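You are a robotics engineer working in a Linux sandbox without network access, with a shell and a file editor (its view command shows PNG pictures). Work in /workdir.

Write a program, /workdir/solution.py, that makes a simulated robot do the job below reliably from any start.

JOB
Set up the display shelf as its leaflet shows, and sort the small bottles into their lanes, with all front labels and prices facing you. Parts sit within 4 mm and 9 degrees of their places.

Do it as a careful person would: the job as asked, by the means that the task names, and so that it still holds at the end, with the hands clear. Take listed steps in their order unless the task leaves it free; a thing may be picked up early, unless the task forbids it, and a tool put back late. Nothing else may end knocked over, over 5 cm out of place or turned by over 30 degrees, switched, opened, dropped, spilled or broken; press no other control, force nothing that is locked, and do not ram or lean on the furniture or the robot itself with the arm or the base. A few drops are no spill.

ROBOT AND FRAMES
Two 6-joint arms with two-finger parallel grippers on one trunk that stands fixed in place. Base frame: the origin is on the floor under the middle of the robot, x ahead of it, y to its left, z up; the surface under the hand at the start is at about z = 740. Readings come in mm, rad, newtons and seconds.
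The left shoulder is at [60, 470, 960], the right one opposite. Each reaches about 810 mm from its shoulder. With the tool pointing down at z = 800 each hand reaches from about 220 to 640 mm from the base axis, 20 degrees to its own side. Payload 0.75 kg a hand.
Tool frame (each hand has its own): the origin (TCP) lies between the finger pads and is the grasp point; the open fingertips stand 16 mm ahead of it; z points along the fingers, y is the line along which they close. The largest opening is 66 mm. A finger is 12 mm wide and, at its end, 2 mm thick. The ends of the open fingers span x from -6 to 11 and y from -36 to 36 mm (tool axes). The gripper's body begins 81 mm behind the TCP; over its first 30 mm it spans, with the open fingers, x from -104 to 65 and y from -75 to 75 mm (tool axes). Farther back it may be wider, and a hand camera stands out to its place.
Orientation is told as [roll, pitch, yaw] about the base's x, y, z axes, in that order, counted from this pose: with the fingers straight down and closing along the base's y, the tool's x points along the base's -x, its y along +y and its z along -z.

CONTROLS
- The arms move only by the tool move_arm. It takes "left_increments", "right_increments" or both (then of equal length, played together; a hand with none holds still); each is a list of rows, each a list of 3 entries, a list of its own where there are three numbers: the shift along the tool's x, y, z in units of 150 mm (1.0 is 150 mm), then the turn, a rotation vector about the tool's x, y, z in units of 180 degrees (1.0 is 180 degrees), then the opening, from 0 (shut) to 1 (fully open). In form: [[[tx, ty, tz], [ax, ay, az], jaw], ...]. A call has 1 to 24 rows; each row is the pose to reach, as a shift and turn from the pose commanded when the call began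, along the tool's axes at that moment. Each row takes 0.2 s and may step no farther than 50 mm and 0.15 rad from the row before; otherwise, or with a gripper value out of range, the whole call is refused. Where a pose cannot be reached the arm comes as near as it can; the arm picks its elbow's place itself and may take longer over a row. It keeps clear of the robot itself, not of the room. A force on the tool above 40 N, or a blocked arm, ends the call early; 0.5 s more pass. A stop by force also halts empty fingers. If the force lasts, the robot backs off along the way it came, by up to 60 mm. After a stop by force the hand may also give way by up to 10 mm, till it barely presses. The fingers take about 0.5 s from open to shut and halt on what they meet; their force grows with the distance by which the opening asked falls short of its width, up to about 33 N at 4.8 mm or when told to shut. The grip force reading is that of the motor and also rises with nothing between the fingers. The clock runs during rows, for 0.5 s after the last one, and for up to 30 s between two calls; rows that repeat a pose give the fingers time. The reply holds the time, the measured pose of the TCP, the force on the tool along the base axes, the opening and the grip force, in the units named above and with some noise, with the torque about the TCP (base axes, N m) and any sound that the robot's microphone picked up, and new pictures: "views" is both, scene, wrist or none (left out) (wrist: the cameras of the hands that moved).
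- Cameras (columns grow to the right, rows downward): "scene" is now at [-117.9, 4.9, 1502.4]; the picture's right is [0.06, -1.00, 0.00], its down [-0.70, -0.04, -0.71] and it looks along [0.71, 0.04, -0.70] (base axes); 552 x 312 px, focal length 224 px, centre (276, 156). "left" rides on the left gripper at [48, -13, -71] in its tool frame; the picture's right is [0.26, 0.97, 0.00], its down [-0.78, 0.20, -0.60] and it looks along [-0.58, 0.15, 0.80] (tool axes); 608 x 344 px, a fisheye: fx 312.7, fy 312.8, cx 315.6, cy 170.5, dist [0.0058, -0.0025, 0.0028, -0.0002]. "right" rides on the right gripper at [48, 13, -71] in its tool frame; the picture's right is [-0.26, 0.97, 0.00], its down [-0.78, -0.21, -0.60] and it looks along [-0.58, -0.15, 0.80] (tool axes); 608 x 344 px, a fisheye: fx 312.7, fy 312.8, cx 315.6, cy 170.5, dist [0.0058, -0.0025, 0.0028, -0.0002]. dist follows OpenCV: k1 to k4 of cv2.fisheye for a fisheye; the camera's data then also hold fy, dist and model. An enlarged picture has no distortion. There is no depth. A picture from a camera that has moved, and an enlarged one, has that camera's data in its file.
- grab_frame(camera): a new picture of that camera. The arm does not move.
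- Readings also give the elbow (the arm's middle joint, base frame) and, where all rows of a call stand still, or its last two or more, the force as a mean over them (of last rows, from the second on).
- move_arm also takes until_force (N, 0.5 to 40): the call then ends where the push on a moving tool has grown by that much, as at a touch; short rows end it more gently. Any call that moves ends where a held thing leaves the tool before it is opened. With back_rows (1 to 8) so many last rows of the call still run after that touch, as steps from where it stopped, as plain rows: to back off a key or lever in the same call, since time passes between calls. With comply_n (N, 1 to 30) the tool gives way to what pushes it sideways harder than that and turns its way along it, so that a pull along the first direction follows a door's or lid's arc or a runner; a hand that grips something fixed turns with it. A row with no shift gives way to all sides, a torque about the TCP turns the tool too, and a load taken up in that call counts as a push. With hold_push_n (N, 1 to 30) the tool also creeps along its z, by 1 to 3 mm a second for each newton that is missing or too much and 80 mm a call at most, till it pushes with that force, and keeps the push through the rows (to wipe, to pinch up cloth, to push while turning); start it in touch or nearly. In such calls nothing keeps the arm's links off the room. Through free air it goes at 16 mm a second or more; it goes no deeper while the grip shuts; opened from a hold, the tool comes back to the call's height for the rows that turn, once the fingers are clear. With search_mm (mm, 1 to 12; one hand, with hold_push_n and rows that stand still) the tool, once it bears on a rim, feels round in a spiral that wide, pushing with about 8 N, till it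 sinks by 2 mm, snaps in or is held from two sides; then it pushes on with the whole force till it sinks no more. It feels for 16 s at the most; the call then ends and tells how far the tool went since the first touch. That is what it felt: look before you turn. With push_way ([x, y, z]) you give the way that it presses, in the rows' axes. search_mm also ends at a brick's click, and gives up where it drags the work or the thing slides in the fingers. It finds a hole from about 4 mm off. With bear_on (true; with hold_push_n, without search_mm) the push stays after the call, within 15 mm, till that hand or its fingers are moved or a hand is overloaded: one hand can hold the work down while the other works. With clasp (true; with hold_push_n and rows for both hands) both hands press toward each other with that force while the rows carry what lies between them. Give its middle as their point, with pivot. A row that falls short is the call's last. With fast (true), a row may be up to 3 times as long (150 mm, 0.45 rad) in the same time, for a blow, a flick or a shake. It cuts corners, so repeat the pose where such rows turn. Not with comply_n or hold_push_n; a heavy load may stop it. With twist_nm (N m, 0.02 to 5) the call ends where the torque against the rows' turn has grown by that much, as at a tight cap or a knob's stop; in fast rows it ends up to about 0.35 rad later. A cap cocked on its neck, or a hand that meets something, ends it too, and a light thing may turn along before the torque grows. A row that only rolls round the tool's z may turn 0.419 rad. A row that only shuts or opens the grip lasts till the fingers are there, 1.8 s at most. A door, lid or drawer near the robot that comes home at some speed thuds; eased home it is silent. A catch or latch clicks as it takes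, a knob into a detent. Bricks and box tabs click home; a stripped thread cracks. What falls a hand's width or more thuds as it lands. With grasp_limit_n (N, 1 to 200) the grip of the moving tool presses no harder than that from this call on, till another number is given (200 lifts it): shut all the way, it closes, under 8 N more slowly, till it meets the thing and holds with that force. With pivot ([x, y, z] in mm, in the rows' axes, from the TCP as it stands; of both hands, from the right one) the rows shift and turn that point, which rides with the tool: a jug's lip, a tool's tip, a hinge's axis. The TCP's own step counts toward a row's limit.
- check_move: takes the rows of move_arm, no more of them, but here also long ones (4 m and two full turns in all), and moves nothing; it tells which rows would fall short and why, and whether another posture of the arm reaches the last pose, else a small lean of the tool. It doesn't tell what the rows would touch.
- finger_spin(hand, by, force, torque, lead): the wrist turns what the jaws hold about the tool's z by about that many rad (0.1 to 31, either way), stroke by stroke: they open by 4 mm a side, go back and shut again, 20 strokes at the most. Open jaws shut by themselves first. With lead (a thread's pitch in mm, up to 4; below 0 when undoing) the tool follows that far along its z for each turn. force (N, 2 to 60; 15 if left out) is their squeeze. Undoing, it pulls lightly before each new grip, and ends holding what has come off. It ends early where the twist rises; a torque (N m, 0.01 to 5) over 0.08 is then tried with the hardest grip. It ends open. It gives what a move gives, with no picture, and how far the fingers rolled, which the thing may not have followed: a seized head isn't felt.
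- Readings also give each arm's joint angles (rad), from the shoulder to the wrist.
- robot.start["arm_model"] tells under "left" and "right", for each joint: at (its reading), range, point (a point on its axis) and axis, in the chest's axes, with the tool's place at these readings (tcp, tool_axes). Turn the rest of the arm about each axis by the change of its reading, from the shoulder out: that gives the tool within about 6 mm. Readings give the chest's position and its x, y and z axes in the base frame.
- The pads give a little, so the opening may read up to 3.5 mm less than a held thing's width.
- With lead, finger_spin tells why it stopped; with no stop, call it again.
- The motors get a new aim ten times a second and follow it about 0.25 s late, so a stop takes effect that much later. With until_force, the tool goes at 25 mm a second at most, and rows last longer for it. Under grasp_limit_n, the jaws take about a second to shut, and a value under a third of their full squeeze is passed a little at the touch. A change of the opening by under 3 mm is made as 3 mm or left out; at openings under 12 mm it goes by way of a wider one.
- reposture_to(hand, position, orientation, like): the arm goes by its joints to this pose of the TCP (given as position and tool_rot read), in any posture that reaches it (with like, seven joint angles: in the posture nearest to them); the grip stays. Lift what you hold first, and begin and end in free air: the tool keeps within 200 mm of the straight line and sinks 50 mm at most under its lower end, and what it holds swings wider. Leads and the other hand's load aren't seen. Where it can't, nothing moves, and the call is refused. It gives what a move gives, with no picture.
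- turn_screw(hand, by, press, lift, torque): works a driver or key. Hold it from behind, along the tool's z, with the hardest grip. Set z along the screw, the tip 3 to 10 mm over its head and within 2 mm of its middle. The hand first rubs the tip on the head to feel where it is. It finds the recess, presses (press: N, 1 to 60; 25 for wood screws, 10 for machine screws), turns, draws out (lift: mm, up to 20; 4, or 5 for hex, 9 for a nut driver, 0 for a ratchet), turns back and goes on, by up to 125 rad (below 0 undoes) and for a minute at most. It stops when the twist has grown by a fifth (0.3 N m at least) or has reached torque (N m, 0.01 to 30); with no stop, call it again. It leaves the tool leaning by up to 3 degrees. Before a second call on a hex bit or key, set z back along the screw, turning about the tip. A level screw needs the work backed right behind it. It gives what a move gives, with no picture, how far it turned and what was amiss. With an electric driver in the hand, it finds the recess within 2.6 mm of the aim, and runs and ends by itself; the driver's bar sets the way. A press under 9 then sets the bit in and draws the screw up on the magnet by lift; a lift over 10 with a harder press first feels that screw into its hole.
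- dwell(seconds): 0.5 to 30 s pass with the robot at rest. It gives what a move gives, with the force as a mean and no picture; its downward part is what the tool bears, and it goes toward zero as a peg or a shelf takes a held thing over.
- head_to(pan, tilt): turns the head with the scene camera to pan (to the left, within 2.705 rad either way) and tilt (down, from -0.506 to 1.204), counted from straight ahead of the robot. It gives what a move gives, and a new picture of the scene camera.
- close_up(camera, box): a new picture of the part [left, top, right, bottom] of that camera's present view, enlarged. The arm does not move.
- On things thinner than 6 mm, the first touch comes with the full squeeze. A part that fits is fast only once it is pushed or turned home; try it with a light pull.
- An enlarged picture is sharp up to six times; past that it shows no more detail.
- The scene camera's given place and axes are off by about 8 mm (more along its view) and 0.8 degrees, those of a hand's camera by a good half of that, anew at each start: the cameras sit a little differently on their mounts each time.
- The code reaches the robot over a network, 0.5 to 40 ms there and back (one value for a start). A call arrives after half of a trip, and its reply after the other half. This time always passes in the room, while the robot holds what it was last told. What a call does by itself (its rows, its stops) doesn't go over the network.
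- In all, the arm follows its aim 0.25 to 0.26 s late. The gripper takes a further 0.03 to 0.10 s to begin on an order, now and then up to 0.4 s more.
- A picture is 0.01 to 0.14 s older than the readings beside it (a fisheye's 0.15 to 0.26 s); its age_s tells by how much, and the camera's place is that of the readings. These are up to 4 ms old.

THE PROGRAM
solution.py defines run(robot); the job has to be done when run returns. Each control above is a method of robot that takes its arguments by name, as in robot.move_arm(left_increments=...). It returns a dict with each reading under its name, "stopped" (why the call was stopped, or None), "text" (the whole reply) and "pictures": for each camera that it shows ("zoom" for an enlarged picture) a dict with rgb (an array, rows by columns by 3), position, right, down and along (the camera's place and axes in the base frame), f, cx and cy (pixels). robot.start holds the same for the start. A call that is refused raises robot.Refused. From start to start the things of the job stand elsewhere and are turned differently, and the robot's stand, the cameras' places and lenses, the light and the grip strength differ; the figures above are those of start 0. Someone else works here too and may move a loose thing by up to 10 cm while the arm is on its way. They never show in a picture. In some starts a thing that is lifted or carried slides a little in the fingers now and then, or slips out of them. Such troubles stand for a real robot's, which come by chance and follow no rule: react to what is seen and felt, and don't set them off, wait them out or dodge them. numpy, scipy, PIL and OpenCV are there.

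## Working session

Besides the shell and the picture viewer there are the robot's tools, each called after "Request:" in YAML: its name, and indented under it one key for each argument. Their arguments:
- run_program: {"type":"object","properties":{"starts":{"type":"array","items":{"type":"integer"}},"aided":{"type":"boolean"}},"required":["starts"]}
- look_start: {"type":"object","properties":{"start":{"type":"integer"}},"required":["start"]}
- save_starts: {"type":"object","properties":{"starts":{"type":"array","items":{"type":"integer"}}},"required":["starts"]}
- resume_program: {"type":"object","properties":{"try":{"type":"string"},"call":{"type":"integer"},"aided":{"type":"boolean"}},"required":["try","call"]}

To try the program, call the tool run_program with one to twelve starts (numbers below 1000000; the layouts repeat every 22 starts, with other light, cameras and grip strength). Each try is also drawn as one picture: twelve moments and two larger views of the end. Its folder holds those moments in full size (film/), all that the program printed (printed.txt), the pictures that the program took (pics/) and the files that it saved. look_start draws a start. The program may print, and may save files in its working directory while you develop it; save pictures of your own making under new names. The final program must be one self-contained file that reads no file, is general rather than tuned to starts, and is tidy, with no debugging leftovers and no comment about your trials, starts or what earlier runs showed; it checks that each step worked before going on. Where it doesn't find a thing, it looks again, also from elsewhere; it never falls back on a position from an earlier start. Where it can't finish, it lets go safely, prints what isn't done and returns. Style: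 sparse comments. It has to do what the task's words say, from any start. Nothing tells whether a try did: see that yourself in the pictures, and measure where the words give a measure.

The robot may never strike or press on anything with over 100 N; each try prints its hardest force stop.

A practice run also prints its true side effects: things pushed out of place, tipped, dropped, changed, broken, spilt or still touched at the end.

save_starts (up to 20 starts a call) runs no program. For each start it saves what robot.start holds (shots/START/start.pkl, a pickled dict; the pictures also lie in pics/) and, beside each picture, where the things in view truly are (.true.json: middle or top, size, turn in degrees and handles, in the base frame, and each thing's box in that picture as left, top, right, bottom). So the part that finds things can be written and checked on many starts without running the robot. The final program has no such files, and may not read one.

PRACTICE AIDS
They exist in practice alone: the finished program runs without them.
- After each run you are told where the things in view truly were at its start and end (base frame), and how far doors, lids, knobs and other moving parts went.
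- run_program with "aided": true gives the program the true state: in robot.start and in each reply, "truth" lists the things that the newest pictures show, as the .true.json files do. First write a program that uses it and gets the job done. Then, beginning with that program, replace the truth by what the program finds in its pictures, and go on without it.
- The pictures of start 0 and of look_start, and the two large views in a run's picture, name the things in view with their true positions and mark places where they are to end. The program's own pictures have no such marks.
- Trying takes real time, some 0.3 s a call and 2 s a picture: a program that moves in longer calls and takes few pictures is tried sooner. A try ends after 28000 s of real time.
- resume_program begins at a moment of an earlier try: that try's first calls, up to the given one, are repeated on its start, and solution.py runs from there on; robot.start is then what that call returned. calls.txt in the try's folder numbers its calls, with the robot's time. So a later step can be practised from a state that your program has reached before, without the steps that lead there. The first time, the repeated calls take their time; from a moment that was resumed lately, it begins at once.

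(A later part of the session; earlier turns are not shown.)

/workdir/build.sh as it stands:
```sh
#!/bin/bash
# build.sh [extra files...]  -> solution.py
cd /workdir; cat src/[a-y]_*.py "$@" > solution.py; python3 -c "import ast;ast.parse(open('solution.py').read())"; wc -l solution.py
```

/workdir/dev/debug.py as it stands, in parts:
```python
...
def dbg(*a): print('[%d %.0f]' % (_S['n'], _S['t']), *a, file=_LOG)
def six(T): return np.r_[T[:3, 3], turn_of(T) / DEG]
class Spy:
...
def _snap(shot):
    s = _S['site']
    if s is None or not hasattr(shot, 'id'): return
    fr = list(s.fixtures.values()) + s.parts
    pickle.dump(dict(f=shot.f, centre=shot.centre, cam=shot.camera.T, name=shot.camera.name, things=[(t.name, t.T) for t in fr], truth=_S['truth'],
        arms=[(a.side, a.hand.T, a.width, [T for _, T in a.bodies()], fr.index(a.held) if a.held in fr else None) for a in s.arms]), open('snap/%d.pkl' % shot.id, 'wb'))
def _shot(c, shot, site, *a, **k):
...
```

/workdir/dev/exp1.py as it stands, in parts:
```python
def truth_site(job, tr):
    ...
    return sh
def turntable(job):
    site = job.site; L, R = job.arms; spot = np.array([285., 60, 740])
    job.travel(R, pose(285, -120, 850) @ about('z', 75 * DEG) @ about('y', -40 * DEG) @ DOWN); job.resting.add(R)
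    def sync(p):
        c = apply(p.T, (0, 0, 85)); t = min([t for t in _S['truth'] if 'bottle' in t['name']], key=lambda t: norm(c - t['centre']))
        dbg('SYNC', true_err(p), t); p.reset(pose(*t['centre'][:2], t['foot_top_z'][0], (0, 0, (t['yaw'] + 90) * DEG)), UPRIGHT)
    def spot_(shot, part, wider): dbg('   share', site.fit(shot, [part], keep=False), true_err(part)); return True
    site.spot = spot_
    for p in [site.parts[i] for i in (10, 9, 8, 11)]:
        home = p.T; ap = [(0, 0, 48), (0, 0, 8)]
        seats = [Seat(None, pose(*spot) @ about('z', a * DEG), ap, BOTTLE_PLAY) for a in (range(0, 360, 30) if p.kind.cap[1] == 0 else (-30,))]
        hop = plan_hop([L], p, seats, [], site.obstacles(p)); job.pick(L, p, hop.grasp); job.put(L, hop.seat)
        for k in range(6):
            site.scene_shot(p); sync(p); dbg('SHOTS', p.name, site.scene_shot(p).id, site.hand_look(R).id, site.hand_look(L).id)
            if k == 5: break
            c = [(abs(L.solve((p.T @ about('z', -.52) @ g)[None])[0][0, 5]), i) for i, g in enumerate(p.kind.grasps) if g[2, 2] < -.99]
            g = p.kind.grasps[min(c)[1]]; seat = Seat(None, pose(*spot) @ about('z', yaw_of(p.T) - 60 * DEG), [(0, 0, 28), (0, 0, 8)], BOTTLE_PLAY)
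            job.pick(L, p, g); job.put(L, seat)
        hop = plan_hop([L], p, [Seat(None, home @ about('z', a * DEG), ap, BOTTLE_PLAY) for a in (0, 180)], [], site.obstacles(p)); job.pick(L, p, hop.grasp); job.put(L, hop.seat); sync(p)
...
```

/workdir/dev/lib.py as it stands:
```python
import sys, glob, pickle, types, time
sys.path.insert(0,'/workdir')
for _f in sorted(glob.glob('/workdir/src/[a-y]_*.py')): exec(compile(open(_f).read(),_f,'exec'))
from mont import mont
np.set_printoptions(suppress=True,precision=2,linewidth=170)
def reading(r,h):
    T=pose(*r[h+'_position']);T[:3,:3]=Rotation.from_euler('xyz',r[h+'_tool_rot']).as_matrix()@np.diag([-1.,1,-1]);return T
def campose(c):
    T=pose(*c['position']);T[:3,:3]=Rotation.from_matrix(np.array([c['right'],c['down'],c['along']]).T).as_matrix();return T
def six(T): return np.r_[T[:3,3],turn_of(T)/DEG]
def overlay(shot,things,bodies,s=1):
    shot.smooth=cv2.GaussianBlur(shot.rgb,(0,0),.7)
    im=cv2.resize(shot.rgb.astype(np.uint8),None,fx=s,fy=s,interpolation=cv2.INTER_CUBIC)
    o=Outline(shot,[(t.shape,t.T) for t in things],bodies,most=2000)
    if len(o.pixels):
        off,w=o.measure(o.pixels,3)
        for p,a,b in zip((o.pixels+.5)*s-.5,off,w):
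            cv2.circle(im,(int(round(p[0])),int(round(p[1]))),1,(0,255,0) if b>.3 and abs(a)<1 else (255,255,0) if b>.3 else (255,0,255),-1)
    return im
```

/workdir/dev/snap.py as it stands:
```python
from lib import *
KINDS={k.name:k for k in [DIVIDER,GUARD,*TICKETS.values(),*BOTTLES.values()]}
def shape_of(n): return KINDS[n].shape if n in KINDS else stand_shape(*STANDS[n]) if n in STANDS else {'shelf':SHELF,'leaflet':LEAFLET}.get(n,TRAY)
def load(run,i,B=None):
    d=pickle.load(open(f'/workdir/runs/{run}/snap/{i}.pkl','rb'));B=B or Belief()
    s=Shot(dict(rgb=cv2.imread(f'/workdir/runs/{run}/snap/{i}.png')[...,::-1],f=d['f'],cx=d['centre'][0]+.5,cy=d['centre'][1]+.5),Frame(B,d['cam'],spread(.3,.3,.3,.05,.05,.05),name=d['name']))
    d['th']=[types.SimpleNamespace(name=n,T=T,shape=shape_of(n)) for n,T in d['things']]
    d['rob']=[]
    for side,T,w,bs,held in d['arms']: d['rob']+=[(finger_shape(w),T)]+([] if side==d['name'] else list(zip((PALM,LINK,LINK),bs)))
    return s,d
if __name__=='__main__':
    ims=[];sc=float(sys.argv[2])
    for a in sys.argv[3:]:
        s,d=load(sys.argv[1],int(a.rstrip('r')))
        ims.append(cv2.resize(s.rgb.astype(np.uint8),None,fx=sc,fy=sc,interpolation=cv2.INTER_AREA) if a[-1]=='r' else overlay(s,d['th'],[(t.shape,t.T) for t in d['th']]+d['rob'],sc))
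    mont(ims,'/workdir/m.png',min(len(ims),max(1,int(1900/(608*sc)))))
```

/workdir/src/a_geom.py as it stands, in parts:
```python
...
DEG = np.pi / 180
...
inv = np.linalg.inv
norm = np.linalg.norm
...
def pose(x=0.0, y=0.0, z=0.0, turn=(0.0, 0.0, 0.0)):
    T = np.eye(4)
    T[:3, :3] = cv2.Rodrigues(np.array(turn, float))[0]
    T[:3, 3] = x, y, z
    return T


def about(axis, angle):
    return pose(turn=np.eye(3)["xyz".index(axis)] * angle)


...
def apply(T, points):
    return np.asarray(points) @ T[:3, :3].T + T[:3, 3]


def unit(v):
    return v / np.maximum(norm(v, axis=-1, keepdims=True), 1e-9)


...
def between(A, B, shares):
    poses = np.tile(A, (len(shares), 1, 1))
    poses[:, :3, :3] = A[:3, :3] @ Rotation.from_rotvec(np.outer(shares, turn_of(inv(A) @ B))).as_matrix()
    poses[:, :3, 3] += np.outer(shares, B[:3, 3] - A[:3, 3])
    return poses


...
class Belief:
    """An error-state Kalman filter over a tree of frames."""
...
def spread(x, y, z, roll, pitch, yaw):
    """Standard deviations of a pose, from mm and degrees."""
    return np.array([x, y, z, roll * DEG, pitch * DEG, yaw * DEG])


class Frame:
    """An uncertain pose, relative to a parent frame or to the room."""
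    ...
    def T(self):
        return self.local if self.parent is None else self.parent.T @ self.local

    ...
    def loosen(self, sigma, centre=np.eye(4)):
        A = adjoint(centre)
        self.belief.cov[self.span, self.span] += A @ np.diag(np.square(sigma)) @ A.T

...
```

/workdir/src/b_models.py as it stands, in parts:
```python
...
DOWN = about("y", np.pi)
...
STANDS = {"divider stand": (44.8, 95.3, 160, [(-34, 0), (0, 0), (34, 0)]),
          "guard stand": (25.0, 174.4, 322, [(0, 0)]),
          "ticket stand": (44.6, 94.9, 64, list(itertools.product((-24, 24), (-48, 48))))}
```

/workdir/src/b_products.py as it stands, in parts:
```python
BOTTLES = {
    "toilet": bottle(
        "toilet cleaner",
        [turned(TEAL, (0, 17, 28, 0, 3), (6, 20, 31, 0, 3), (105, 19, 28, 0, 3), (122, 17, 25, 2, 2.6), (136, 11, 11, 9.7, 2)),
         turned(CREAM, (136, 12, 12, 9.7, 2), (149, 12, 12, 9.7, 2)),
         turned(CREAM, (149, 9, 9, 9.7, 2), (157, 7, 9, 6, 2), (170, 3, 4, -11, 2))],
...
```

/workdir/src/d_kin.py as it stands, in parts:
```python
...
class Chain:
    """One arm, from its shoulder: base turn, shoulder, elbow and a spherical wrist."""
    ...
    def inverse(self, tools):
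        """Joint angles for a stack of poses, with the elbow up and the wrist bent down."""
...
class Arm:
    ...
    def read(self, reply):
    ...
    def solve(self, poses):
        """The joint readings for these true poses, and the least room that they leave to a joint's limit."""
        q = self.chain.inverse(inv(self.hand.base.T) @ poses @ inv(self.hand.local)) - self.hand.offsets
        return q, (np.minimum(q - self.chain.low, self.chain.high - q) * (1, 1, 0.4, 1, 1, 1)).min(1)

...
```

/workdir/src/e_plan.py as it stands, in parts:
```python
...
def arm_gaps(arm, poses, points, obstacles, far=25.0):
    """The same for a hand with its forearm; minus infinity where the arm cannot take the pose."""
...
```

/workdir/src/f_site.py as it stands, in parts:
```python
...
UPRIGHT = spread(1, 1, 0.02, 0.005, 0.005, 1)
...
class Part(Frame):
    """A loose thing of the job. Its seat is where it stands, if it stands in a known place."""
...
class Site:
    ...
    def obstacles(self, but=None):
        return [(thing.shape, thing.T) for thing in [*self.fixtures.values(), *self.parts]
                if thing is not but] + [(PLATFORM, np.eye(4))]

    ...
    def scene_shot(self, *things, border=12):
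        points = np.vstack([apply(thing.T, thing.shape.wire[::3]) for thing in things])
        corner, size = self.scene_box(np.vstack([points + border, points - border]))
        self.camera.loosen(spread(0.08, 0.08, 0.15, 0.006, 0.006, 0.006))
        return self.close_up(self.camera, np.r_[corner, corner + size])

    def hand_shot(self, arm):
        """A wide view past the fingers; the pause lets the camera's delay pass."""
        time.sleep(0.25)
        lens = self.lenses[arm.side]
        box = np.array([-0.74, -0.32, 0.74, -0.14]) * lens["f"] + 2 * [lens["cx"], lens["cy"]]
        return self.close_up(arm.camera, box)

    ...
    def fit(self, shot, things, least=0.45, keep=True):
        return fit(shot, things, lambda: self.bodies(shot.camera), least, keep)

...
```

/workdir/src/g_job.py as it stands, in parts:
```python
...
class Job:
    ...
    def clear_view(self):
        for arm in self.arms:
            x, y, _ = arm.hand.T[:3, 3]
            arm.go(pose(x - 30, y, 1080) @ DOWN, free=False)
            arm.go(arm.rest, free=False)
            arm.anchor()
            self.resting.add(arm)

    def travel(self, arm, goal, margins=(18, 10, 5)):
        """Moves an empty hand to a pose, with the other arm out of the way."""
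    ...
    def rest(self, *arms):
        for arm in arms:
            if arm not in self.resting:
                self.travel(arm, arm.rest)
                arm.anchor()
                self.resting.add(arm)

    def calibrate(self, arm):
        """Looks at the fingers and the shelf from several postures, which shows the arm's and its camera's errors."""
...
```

View /workdir/m.png

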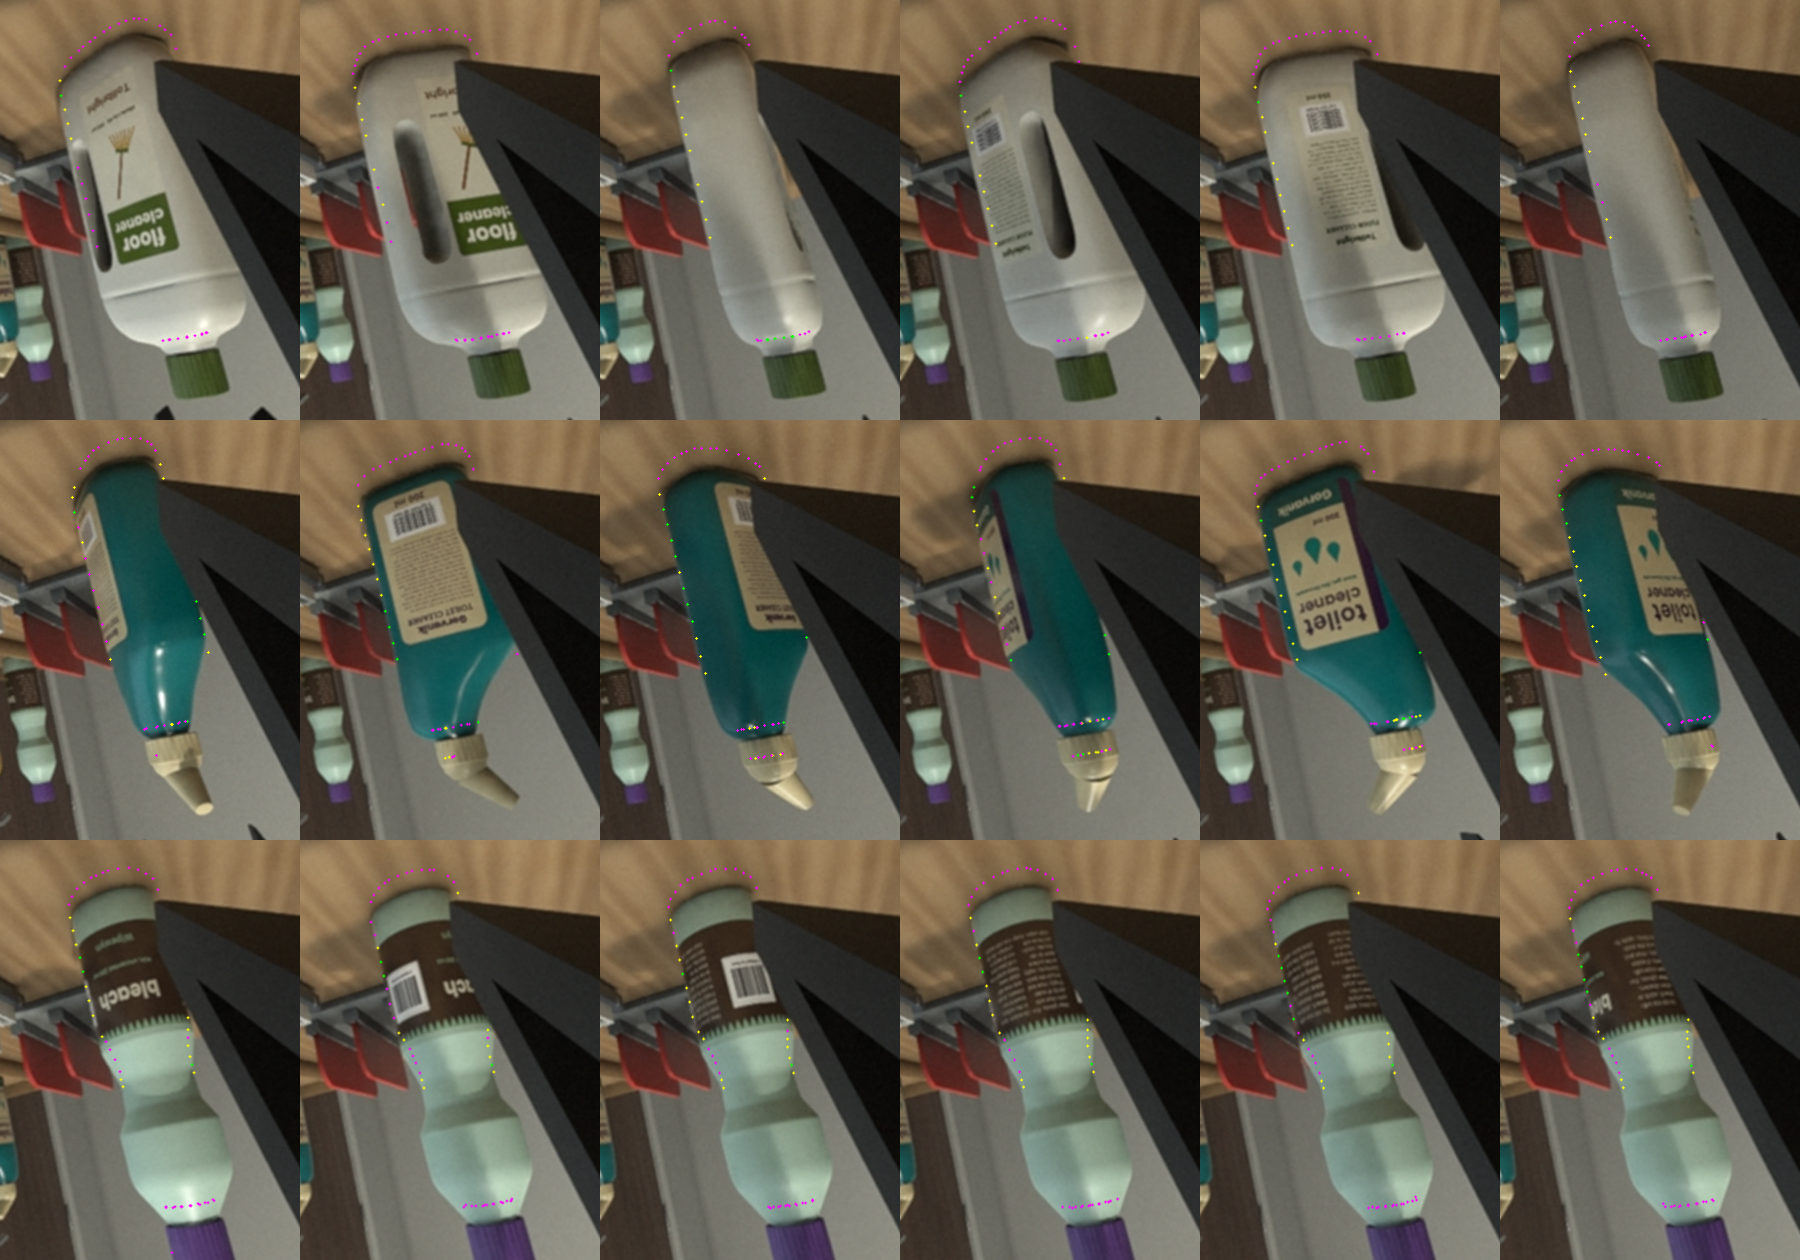

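```bash
cd /workdir; grep -n "fit right\|errors" runs/010_start25/log.txt | head -30; sed -n 1,80p runs/010_start25/log.txt | grep "go right" | tail -4; cd dev; rm -f ../m*.png; python3 snap.py 010_start25 1.4 60 84
```

```text
26:[25 31] errors [-0.1  0.1 -0.3  0.7 -0.3  1.3] [-1.8  0.9  1.1 -0.2  0.2  0. ] lag [[  0.1 -20.   -3.5   0.7  -5.2   2.9]
30:[29 40]    fit right  0.9 [-2.6 -3.4  0.5  0.3 -0.1 -0.5]  0.1s
31:[29 40]    fit right 4 things 0.81 [ 2.   1.3 -1.7  1.8 -1.1  4.7]  0.3s
33:[31 44]    fit right  0.93 [ 0.  -0.   0.  -0.1 -0.  -0.1]  0.0s
34:[31 44]    fit right 4 things 0.76 [ 0.7  1.1 -0.2  0.3 -0.2 -0. ]  0.1s
36:[33 49]    fit right  0.98 [ 0. -0. -0. -0. -0. -0.]  0.0s
37:[33 49]    fit right 4 things 0.82 [-0.   0.2 -0.  -0.  -0.  -0. ]  0.1s
39:[35 53]    fit right  0.87 [ 0. -0.  0. -0.  0. -0.]  0.0s
40:[35 53]    fit right 4 things 0.84 [ 0.5  0.5  0.   0.   0.  -0. ]  0.1s
41:[35 53] errors [-0.6 -0.1 -0.   2.4 -0.7  3.2] [-1.8 -2.8 -0.3  0.   0.  -0. ] lag [[ -1.7 -15.   -9.3   1.4  -1.   -0.1]
74:[60 84]    fit right 4 things 0.28 FAIL  0.1s
106:[84 110]    fit right 4 things 0.29 FAIL  0.1s
143:[113 142]    fit right 4 things 0.28 FAIL  0.1s
176:[138 170]    fit right 4 things 0.29 FAIL  0.1s
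211:[165 200]    fit right 4 things 0.28 FAIL  0.1s
246:[192 230]    fit right 4 things 0.28 FAIL  0.1s
311:[239 294]    fit right 4 things 0.28 FAIL  0.1s
342:[262 320]    fit right 4 things 0.29 FAIL  0.1s
373:[285 345]    fit right 4 things 0.29 FAIL  0.1s
406:[310 373]    fit right 4 things 0.28 FAIL  0.1s
440:[336 400]    fit right 4 things 0.29 FAIL  0.1s
471:[359 427]    fit right 4 things 0.3 FAIL  0.1s
539:[409 496]    fit right 4 things 0.33 FAIL  0.1s
575:[437 526]    fit right 4 things 0.27 FAIL  0.1s
607:[461 553]    fit right 4 things 0.27 FAIL  0.1s
641:[487 582]    fit right 4 things 0.33 FAIL  0.1s
676:[514 612]    fit right 4 things 0.28 FAIL  0.1s
717:[547 650]    fit right 4 things 0.29 FAIL  0.1s
[30 44]       go right [ 398. -205.  900.] err [ 0.8 -1.2 -1.9] [-0.4  0.2 -0. ] w 66.1 
[32 49]       go right [348. -75. 890.] err [-0.9 -0.6  0. ] [0.2 0.2 0. ] w 66.1 
[34 53]       go right [ 338. -155.  850.] err [-0.4  1.   1. ] [-0.1 -0.1  0.2] w 66.1 
[36 56]       go right [ 285. -120.  850.] err [ 0.7 -0.6 -0.4] [ 0.1 -0.  -0.1] w 66.1 
```

View /workdir/m.png

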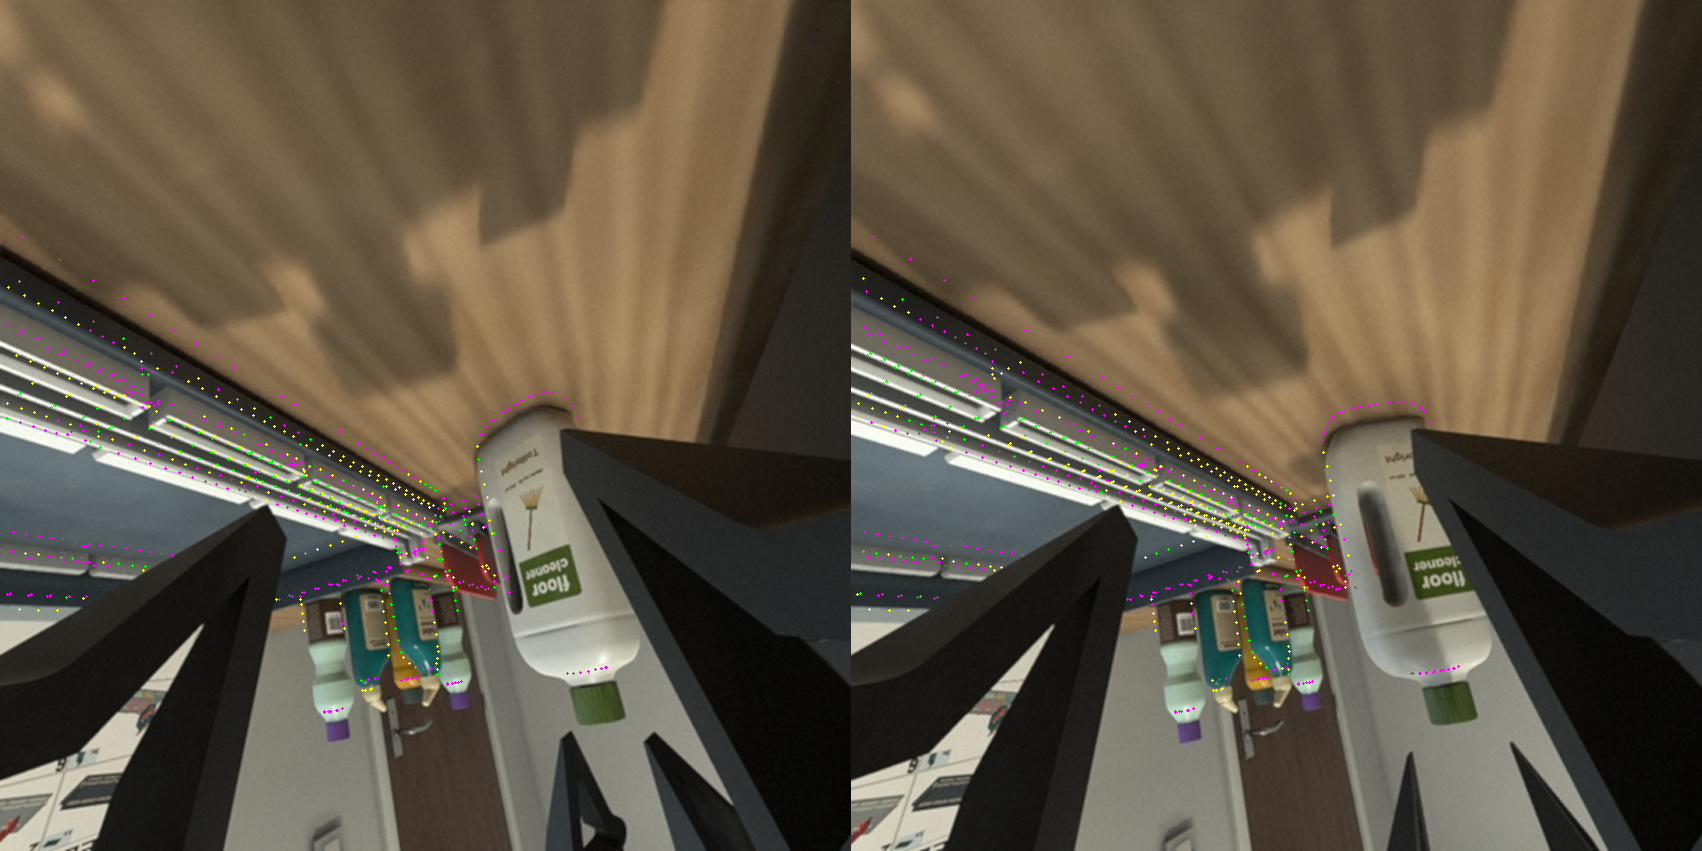

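```bash
cd /workdir; python3 - <<'E'
s=open('dev/debug.py').read()
s=s.replace("truth=_S['truth'],\n","truth=_S['truth'], q={a.side: (a.hand.q, a.way, a.camera.local, a.shoulder) for a in s.arms},\n")
open('dev/debug.py','w').write(s)
e=open('dev/exp1.py').read()
open('dev/truth.py','w').write(e[:e.index('def turntable')])
E
cat > dev/exp2.py <<'E'
def run(robot):
    try:
        tr = robot.start['truth']; job = Job(Spy(robot)); site = job.site
        job.clear_view(); sh = truth_site(job, tr)
        for n in ('left tray', 'right tray'):
            site.scene_shot(site.fixtures[n], border=110)
        for t in _S['truth']:
            if 'bottle' in t['name'] and min(norm(p.T[:2, 3] - t['centre'][:2]) for p in site.parts) > 20:
                site.parts.append(Part(site.belief, BOTTLES[t['name'].split()[1]], pose(*t['centre'][:2], 744, (0, 0, (t['yaw'] + 90) * DEG)), UPRIGHT))
        dbg('parts', len(site.parts))
        for n in ('left tray', 'right tray'):
            site.scene_shot(*[p for p in site.parts[8:] if norm(p.T[:2, 3] - site.fixtures[n].T[:2, 3]) < 150])
        rng = np.random.default_rng(int(os.getcwd().split('start')[-1]))
        for arm in job.arms:
            job.calibrate(arm); dbg('errors', arm.hand.errors.local[0] / DEG)
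            for target, n, zs in ((sh.T[:3, 3] + (70, 0, 20), 34, (870, 1000)), (site.fixtures[arm.side + ' tray'].T[:3, 3] + (0, 0, 100), 10, (900, 1020))):
                goals = []
                while len(goals) < n:
                    p = target + rng.uniform(-1, 1, 3) * (220, 260, 0); p[2] = rng.uniform(*zs); a = rng.uniform(0, 6.3); t = rng.uniform(0, 70) * DEG
                    g = pose(*p, turn=(t * np.cos(a), t * np.sin(a), 0)) @ about('z', rng.uniform(-3.1, 3.1)) @ DOWN
                    c = unit(apply(inv(g @ arm.camera.local), target))
                    if c @ unit(np.array([0, -.2, 1])) > .88 and arm.solve(g[None])[1][0] > .08 and arm_gaps(arm, g[None], arm.hand.shape.wire, site.obstacles(), 40)[0] > 39: goals.append(g)
                while goals:
                    g = goals.pop(int(np.argmin([norm(arm.solve(g[None])[0][0] - arm.hand.q) for g in goals])))
                    try: job.travel(arm, g, (30,)); dbg('SHOT', site.hand_shot(arm).id)
                    except Trouble as t: dbg(t)
        job.rest(*job.arms)
    except Exception: dbg(traceback.format_exc()); print(traceback.format_exc()[-300:])
E
./build.sh dev/debug.py dev/truth.py dev/exp2.py
```

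```text
1373 solution.py
```

Request:
run_program:
  starts: [47,12]
  aided: true

```text
start 47: the program ran to its end; ended at 359 s after 231 calls; force stops 0; side effects: none; picture: runs/011_start47/film.png
truly, at the start (base frame, mm): lane divider middle [336.0, 259.0, 775.0], turned -92.0 degrees; lane divider middle [370.0, 258.0, 775.0], turned -92.0 degrees; lane divider middle [404.0, 256.0, 775.0], turned -92.0 degrees; front guard middle [637.0, -8.0, 768.0], turned -93.0 degrees; toilet cleaner ticket middle [349.0, -389.0, 771.0], turned -105.0 degrees; bathroom cleaner ticket middle [328.0, -284.0, 771.0], turned -105.0 degrees; bleach ticket middle [303.0, -377.0, 771.0], turned -105.0 degrees; floor cleaner ticket middle [374.0, -297.0, 771.0], turned -105.0 degrees; small bleach bottle middle [520.0, 421.0, 837.0], turned 53.0 degrees; small toilet cleaner bottle middle [523.0, 335.0, 829.0], turned -79.0 degrees; small floor cleaner bottle middle [527.0, 245.0, 829.0], turned 85.0 degrees; small bathroom cleaner bottle middle [598.0, 425.0, 829.0], turned -101.0 degrees; small toilet cleaner bottle middle [602.0, 336.0, 829.0], turned 108.0 degrees; small bleach bottle middle [605.0, 249.0, 837.0], turned -157.0 degrees; small bathroom cleaner bottle middle [532.0, -282.0, 829.0], turned 96.0 degrees; small floor cleaner bottle middle [532.0, -370.0, 829.0], turned -100.0 degrees
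truly, at the end (base frame, mm): lane divider middle [336.0, 259.0, 775.0], turned -92.0 degrees; lane divider middle [370.0, 258.0, 775.0], turned -92.0 degrees; lane divider middle [404.0, 256.0, 775.0], turned -92.0 degrees; front guard middle [637.0, -8.0, 768.0], turned -93.0 degrees; toilet cleaner ticket middle [349.0, -389.0, 771.0], turned -105.0 degrees; bathroom cleaner ticket middle [328.0, -284.0, 771.0], turned -105.0 degrees; bleach ticket middle [303.0, -377.0, 771.0], turned -105.0 degrees; floor cleaner ticket middle [374.0, -297.0, 771.0], turned -105.0 degrees; small bleach bottle middle [520.0, 421.0, 837.0], turned 53.0 degrees; small toilet cleaner bottle middle [523.0, 335.0, 829.0], turned -79.0 degrees; small floor cleaner bottle middle [527.0, 245.0, 829.0], turned 85.0 degrees; small bathroom cleaner bottle middle [598.0, 425.0, 829.0], turned -101.0 degrees; small toilet cleaner bottle middle [602.0, 336.0, 829.0], turned 108.0 degrees; small bleach bottle middle [605.0, 249.0, 837.0], turned -157.0 degrees; small bathroom cleaner bottle middle [532.0, -282.0, 829.0], turned 96.0 degrees; small floor cleaner bottle middle [532.0, -370.0, 829.0], turned -100.0 degrees

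start 12: the program ran to its end; ended at 360 s after 227 calls; force stops 0; side effects: none; picture: runs/011_start12/film.png
truly, at the start (base frame, mm): lane divider middle [393.0, 374.0, 775.0], turned -90.0 degrees; lane divider middle [427.0, 374.0, 775.0], turned -90.0 degrees; lane divider middle [461.0, 374.0, 775.0], turned -90.0 degrees; front guard middle [682.0, 80.0, 768.0], turned -89.0 degrees; toilet cleaner ticket middle [384.0, -265.0, 771.0], turned -74.0 degrees; bathroom cleaner ticket middle [312.0, -186.0, 771.0], turned -74.0 degrees; bleach ticket middle [338.0, -278.0, 771.0], turned -74.0 degrees; floor cleaner ticket middle [359.0, -173.0, 771.0], turned -74.0 degrees; small bleach bottle middle [571.0, 501.0, 837.0], turned 58.0 degrees; small toilet cleaner bottle middle [583.0, 416.0, 829.0], turned -74.0 degrees; small floor cleaner bottle middle [596.0, 327.0, 829.0], turned 90.0 degrees; small bathroom cleaner bottle middle [648.0, 513.0, 829.0], turned -96.0 degrees; small toilet cleaner bottle middle [661.0, 425.0, 829.0], turned 113.0 degrees; small bleach bottle middle [674.0, 339.0, 837.0], turned -152.0 degrees; small bathroom cleaner bottle middle [585.0, -172.0, 829.0], turned 94.0 degrees; small floor cleaner bottle middle [582.0, -260.0, 829.0], turned -102.0 degrees
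truly, at the end (base frame, mm): lane divider middle [393.0, 374.0, 775.0], turned -90.0 degrees; lane divider middle [427.0, 374.0, 775.0], turned -90.0 degrees; lane divider middle [461.0, 374.0, 775.0], turned -90.0 degrees; front guard middle [682.0, 80.0, 768.0], turned -89.0 degrees; toilet cleaner ticket middle [384.0, -265.0, 771.0], turned -74.0 degrees; bathroom cleaner ticket middle [312.0, -186.0, 771.0], turned -74.0 degrees; bleach ticket middle [338.0, -278.0, 771.0], turned -74.0 degrees; floor cleaner ticket middle [359.0, -173.0, 771.0], turned -74.0 degrees; small bleach bottle middle [571.0, 501.0, 837.0], turned 58.0 degrees; small toilet cleaner bottle middle [583.0, 416.0, 829.0], turned -74.0 degrees; small floor cleaner bottle middle [596.0, 327.0, 829.0], turned 90.0 degrees; small bathroom cleaner bottle middle [648.0, 513.0, 829.0], turned -96.0 degrees; small toilet cleaner bottle middle [661.0, 425.0, 829.0], turned 113.0 degrees; small bleach bottle middle [674.0, 339.0, 837.0], turned -152.0 degrees; small bathroom cleaner bottle middle [585.0, -172.0, 829.0], turned 94.0 degrees; small floor cleaner bottle middle [582.0, -260.0, 829.0], turned -102.0 degrees
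```

```bash
cd /workdir/dev; cat > t9.py <<'E'
from snap import *
out={}
for run in ('011_start47','011_start12'):
    log=open(f'../runs/{run}/log.txt').read().split('\n')
    print([l for l in log if 'parts' in l or 'errors' in l])
    for i in [int(l.split()[-1]) for l in log if 'SHOT' in l]:
        B=Belief(); s,d=load(run,i,B); s.camera.loosen(spread(4,4,4,1.2,1.2,1.2))
        th=[Frame(B,t.T,np.zeros(6),shape=t.shape) for t in d['th'] if t.name=='shelf' or t.name in STANDS]
        sh=fit(s,th,lambda:[(t.shape,t.T) for t in d['th']]+d['rob'],.5)
        q,way,cl,shd=d['q'][d['name']]
        if sh and sh>.55: out.setdefault((run,d['name']),[]).append((i,q,way,s.camera.T,B.cov[:6,:6],cl,shd,d['cam']))
        if run.endswith('47') and d['name']=='right': print(i,sh and round(sh,2),q.round(1),six(inv(d['cam'])@s.camera.T).round(1))
pickle.dump(out,open('post.pkl','wb'));print({k:len(v) for k,v in out.items()})
E
python3 t9.py
```

```text
['[19 13] parts 16', '[29 31] errors [-0.1 -0.  -0.3  0.8 -0.2  1.3]', '[137 211] errors [-0.6  0.  -0.   2.4 -0.8  3.2]']
139 0.81 [ 1.1  0.1  2.2 -0.7  0.8  0.2] [ 0.8 -0.4  0.4  0.  -0.1 -0.2]
141 0.78 [ 1.  -0.4  2.5 -1.   0.6 -0.1] [ 2.4 -0.4  0.7 -0.1 -0.2 -0.4]
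143 0.79 [ 1.1  0.2  1.8 -0.9  1.2 -0.8] [ 0.1  0.2 -0.1  0.1 -0.1 -0.2]
145 0.78 [ 1.4  0.1  1.9 -0.9  1.5 -0.6] [ 0.   0.8  0.1  0.2 -0.1 -0.1]
147 0.8 [ 1.3  0.5  1.7 -0.9  1.4 -0.2] [ 0.2 -0.4  0.3 -0.  -0.2 -0.1]
149 0.83 [ 1.4  0.3  1.9 -1.2  1.2  0.4] [ 0.6 -0.   0.1 -0.  -0.2 -0.2]
151 0.83 [0.9 0.5 1.2 0.1 1.3 0.4] [ 0.7  0.3 -0.2  0.  -0.1  0. ]
153 0.83 [1.  0.4 1.4 0.3 1.1 0.6] [ 0.8 -0.5  0.5 -0.1 -0.1 -0. ]
155 0.78 [ 1.   0.6  1.  -0.   1.2  0.8] [ 1.   0.2  0.4 -0.1 -0.1 -0. ]
157 0.79 [ 0.9  0.8  1.  -0.1  1.3  1. ] [ 0.   0.6  0.4  0.  -0.  -0. ]
159 0.85 [ 1.1  0.6  1.  -0.4  1.6  1.4] [-0.1  0.3 -0.1  0.1  0.1  0. ]
161 0.78 [ 1.2  0.8  0.6 -0.4  1.8  1.6] [ 0.7  0.7 -0.1  0.1 -0.1 -0. ]
163 0.85 [ 0.9  0.7  0.9 -0.   1.4  1.9] [ 0.7  0.6 -0.2  0.1 -0.1  0. ]
165 0.83 [ 0.8  0.6  1.  -0.1  1.3  2.1] [ 0.5  0.2  0.5  0.1 -0.1  0.1]
167 0.79 [0.6 0.7 0.9 0.1 1.5 2.3] [-1.5  1.  -0.2  0.2  0.2  0.1]
169 0.77 [0.7 0.4 1.2 0.2 1.3 2.5] [-0.4 -0.3  0.   0.1 -0.   0.1]
171 0.78 [1.  0.4 1.3 0.1 1.4 1.9] [-0.1  0.2 -0.1  0.1  0.   0. ]
173 0.82 [0.9 0.7 1.2 0.  1.  1.9] [ 0.5  0.6 -0.2  0.1 -0.  -0. ]
175 0.84 [ 1.   0.7  1.1 -0.1  1.   1.9] [ 0.4 -0.  -0.2 -0.   0.   0. ]
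177 0.78 [0.5 0.3 1.6 0.4 1.  1.9] [ 0.1  0.2  0.2  0.2 -0.1  0.1]
179 0.85 [0.8 0.3 1.8 0.5 0.7 1. ] [-0.2 -0.1 -0.2 -0.   0.1  0.1]
181 0.82 [0.5 0.2 1.7 0.4 1.1 0.7] [-0.   0.1  0.1  0.1 -0.  -0. ]
183 0.8 [ 1.   0.5  1.2  0.1  1.5 -0.1] [ 0.5  0.6  0.2  0.1 -0.1 -0.1]
185 0.86 [ 0.9  0.6  1.1  0.1  1.2 -0.3] [-0.1  0.5  0.1  0.  -0.1 -0. ]
187 0.78 [ 0.6  0.6  1.  -0.   1.6 -0.7] [ 0.4 -0.4  0.1 -0.1 -0.1 -0.1]
189 0.81 [ 0.6  0.9  0.7  0.3  1.7 -1.1] [ 0.7  0.1  0.2  0.  -0.1  0. ]
191 0.82 [ 0.8  1.   0.6 -0.   1.5 -1.2] [-0.1  0.2  0.1  0.2 -0.2 -0. ]
193 0.77 [ 0.3  0.7  0.8  0.5  1.6 -1.5] [ 2.1  0.3  0.   0.  -0.4 -0.3]
195 0.82 [ 0.9  0.4  1.4 -0.1  1.5 -1.3] [ 0.2  0.4  0.1  0.1 -0.1 -0. ]
197 0.75 [ 0.8  0.7  0.7 -0.1  1.5 -2.6] [ 0.3  1.5  0.6  0.4 -0.2 -0. ]
199 0.73 [ 0.7  0.6  1.   0.   1.5 -2.9] [ 0.1  0.1 -0.1  0.1 -0.1 -0. ]
201 0.8 [ 1.   0.7  1.1 -0.2  0.9 -2.7] [ 0.1  0.2  0.1  0.3 -0.  -0. ]
205 0.82 [ 1.2  0.9  0.6 -0.1  1.6  0.6] [ 0.5  0.3  0.5 -0.1 -0.1  0.1]
209 0.81 [ 0.7 -0.   2.4  2.7  0.5  1.6] [0.2 1.  0.1 0.2 0.1 0.1]
211 0.82 [-0.7 -0.2  2.4  1.1  1.1  1.7] [-0.2  1.5  0.2  0.2 -0.  -0. ]
213 0.88 [0.6 0.1 1.7 0.  1.  1.6] [ 0.3 -0.3  0.1  0.  -0.1 -0. ]
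215 None [ 0.3 -0.2  2.3 -0.7  0.6  0.6] [ 0.  0.  0. -0.  0.  0.]
217 0.84 [ 0.6 -0.   2.2 -0.6  0.6  0.4] [ 1.2 -0.1 -0.2 -0.1 -0.1 -0.1]
219 0.83 [ 0.7  0.1  2.1 -1.2  1.2 -0.1] [-0.4  2.3  0.7  0.5  0.4  0.1]
221 0.83 [ 0.2  0.2  1.7 -0.   1.3 -0.5] [-0.2 -1.   0.1 -0.1  0.1  0.1]
223 0.81 [ 0.  -0.   2.1  0.6  0.9 -0.8] [ 0.4  0.2 -0.5  0.1 -0.1 -0. ]
225 None [-0.4  0.3  1.7  0.8  1.2 -0.3] [ 0. -0.  0.  0.  0. -0.]
227 0.88 [ 0.7  0.7  0.8 -0.2  2.1  0.2] [ 0.5  0.7 -0.3  0.3 -0.1 -0.1]
229 0.81 [ 0.8  0.9  0.9 -0.6  2.   0.7] [ 0.6 -0.4 -1.1 -0.1 -0.4 -0. ]
['[19 13] parts 16', '[29 30] errors [-0.6  0.   0.   2.2 -0.5 -3.1]', '[132 205] errors [ 0.6 -0.1 -0.4 -1.8  1.3  1.7]']
{('011_start47', 'left'): 44, ('011_start47', 'right'): 42, ('011_start12', 'left'): 41, ('011_start12', 'right'): 44}
```

```bash
cd /workdir/dev; sed -n 34,38p ../runs/010_start25/calls.txt | cut -c1-250; cat > t10.py <<'E'
from snap import *
st=pickle.load(open('../shots/3/start.pkl','rb'))
print(st['arm_model']['right']['range']); print([k for k in st])
ch=Chain(st['arm_model']['right'])
Ts=[load('010_start25',i)[1]['arms'][1][1] for i in (35,60)]
print(ch.inverse(pose(-60,470,-960)@between(*Ts,np.linspace(0,1,8))))
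out=pickle.load(open('post.pkl','rb'))
for k,v in out.items():
    e=np.array([six(inv(x[7]@inv(x[5]))@x[3]@inv(x[5])) for x in v]); print(k,e.std(0),np.abs(e).max(0))
    for x,ee in zip(v,e):
        if norm(ee[3:])>.7: print('   ',x[0],x[1],ee)
E
python3 t10.py
```

```text
34 52.6 s move_arm
35 52.9 s close_up
36 55.6 s move_arm
37 59.4 s move_arm
38 59.7 s close_up
[[-3.05433, 3.05433], [-1.81514, 1.22173], [0.0, 0.0], [0.03491, 3.10669], [-3.05433, 3.05433], [-1.8326, 2.19911], [-3.05433, 3.05433]]
['stopped', 'text', 'time', 'left_position', 'left_tool_rot', 'left_force', 'left_ft_torque', 'left_grip_width', 'left_finger_force', 'left_joint angles', 'left_elbow', 'right_position', 'right_tool_rot', 'right_force', 'right_ft_torque', 'right_grip_width', 'right_finger_force', 'right_joint angles', 'right_elbow', 'chest position', 'chest axes', 'head pan, tilt', 'pictures', 'arm_model']
[[ 0.89  0.21  2.12 -0.22  0.38  0.37]
 [ 0.89  0.2   2.16 -0.13  0.31  0.22]
 [ 0.89  0.19  2.2   0.02  0.24 -0.  ]
 [ 0.89  0.18  2.23  0.29  0.19 -0.34]
 [ 0.88  0.18  2.25  0.7   0.17 -0.82]
 [ 0.88  0.18  2.27  1.13  0.18 -1.32]
 [ 0.87  0.19  2.29  1.43  0.22 -1.71]
 [ 0.86  0.2   2.31  1.61  0.28 -1.96]]
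('011_start47', 'left') [0.66 0.99 0.68 0.17 0.14 0.12] [1.6  3.05 2.57 0.62 0.44 0.28]
('011_start47', 'right') [0.44 0.51 0.34 0.16 0.12 0.07] [1.64 2.02 0.74 0.5  0.44 0.19]
('011_start12', 'left') [0.74 0.92 1.38 0.2  0.18 0.12] [2.89 4.26 6.21 0.54 0.55 0.42]
    116 [-0.14  0.5   1.06 -0.12  1.54 -2.28] [-1.35 -4.26 -2.93 -0.53  0.51 -0.26]
    122 [-0.06 -0.17  2.34  1.58  0.4  -0.31] [-1.49  1.75  6.21  0.27  0.55 -0.42]
('011_start12', 'right') [0.64 0.67 0.84 0.18 0.17 0.12] [1.6  1.8  4.   0.42 0.45 0.47]
```

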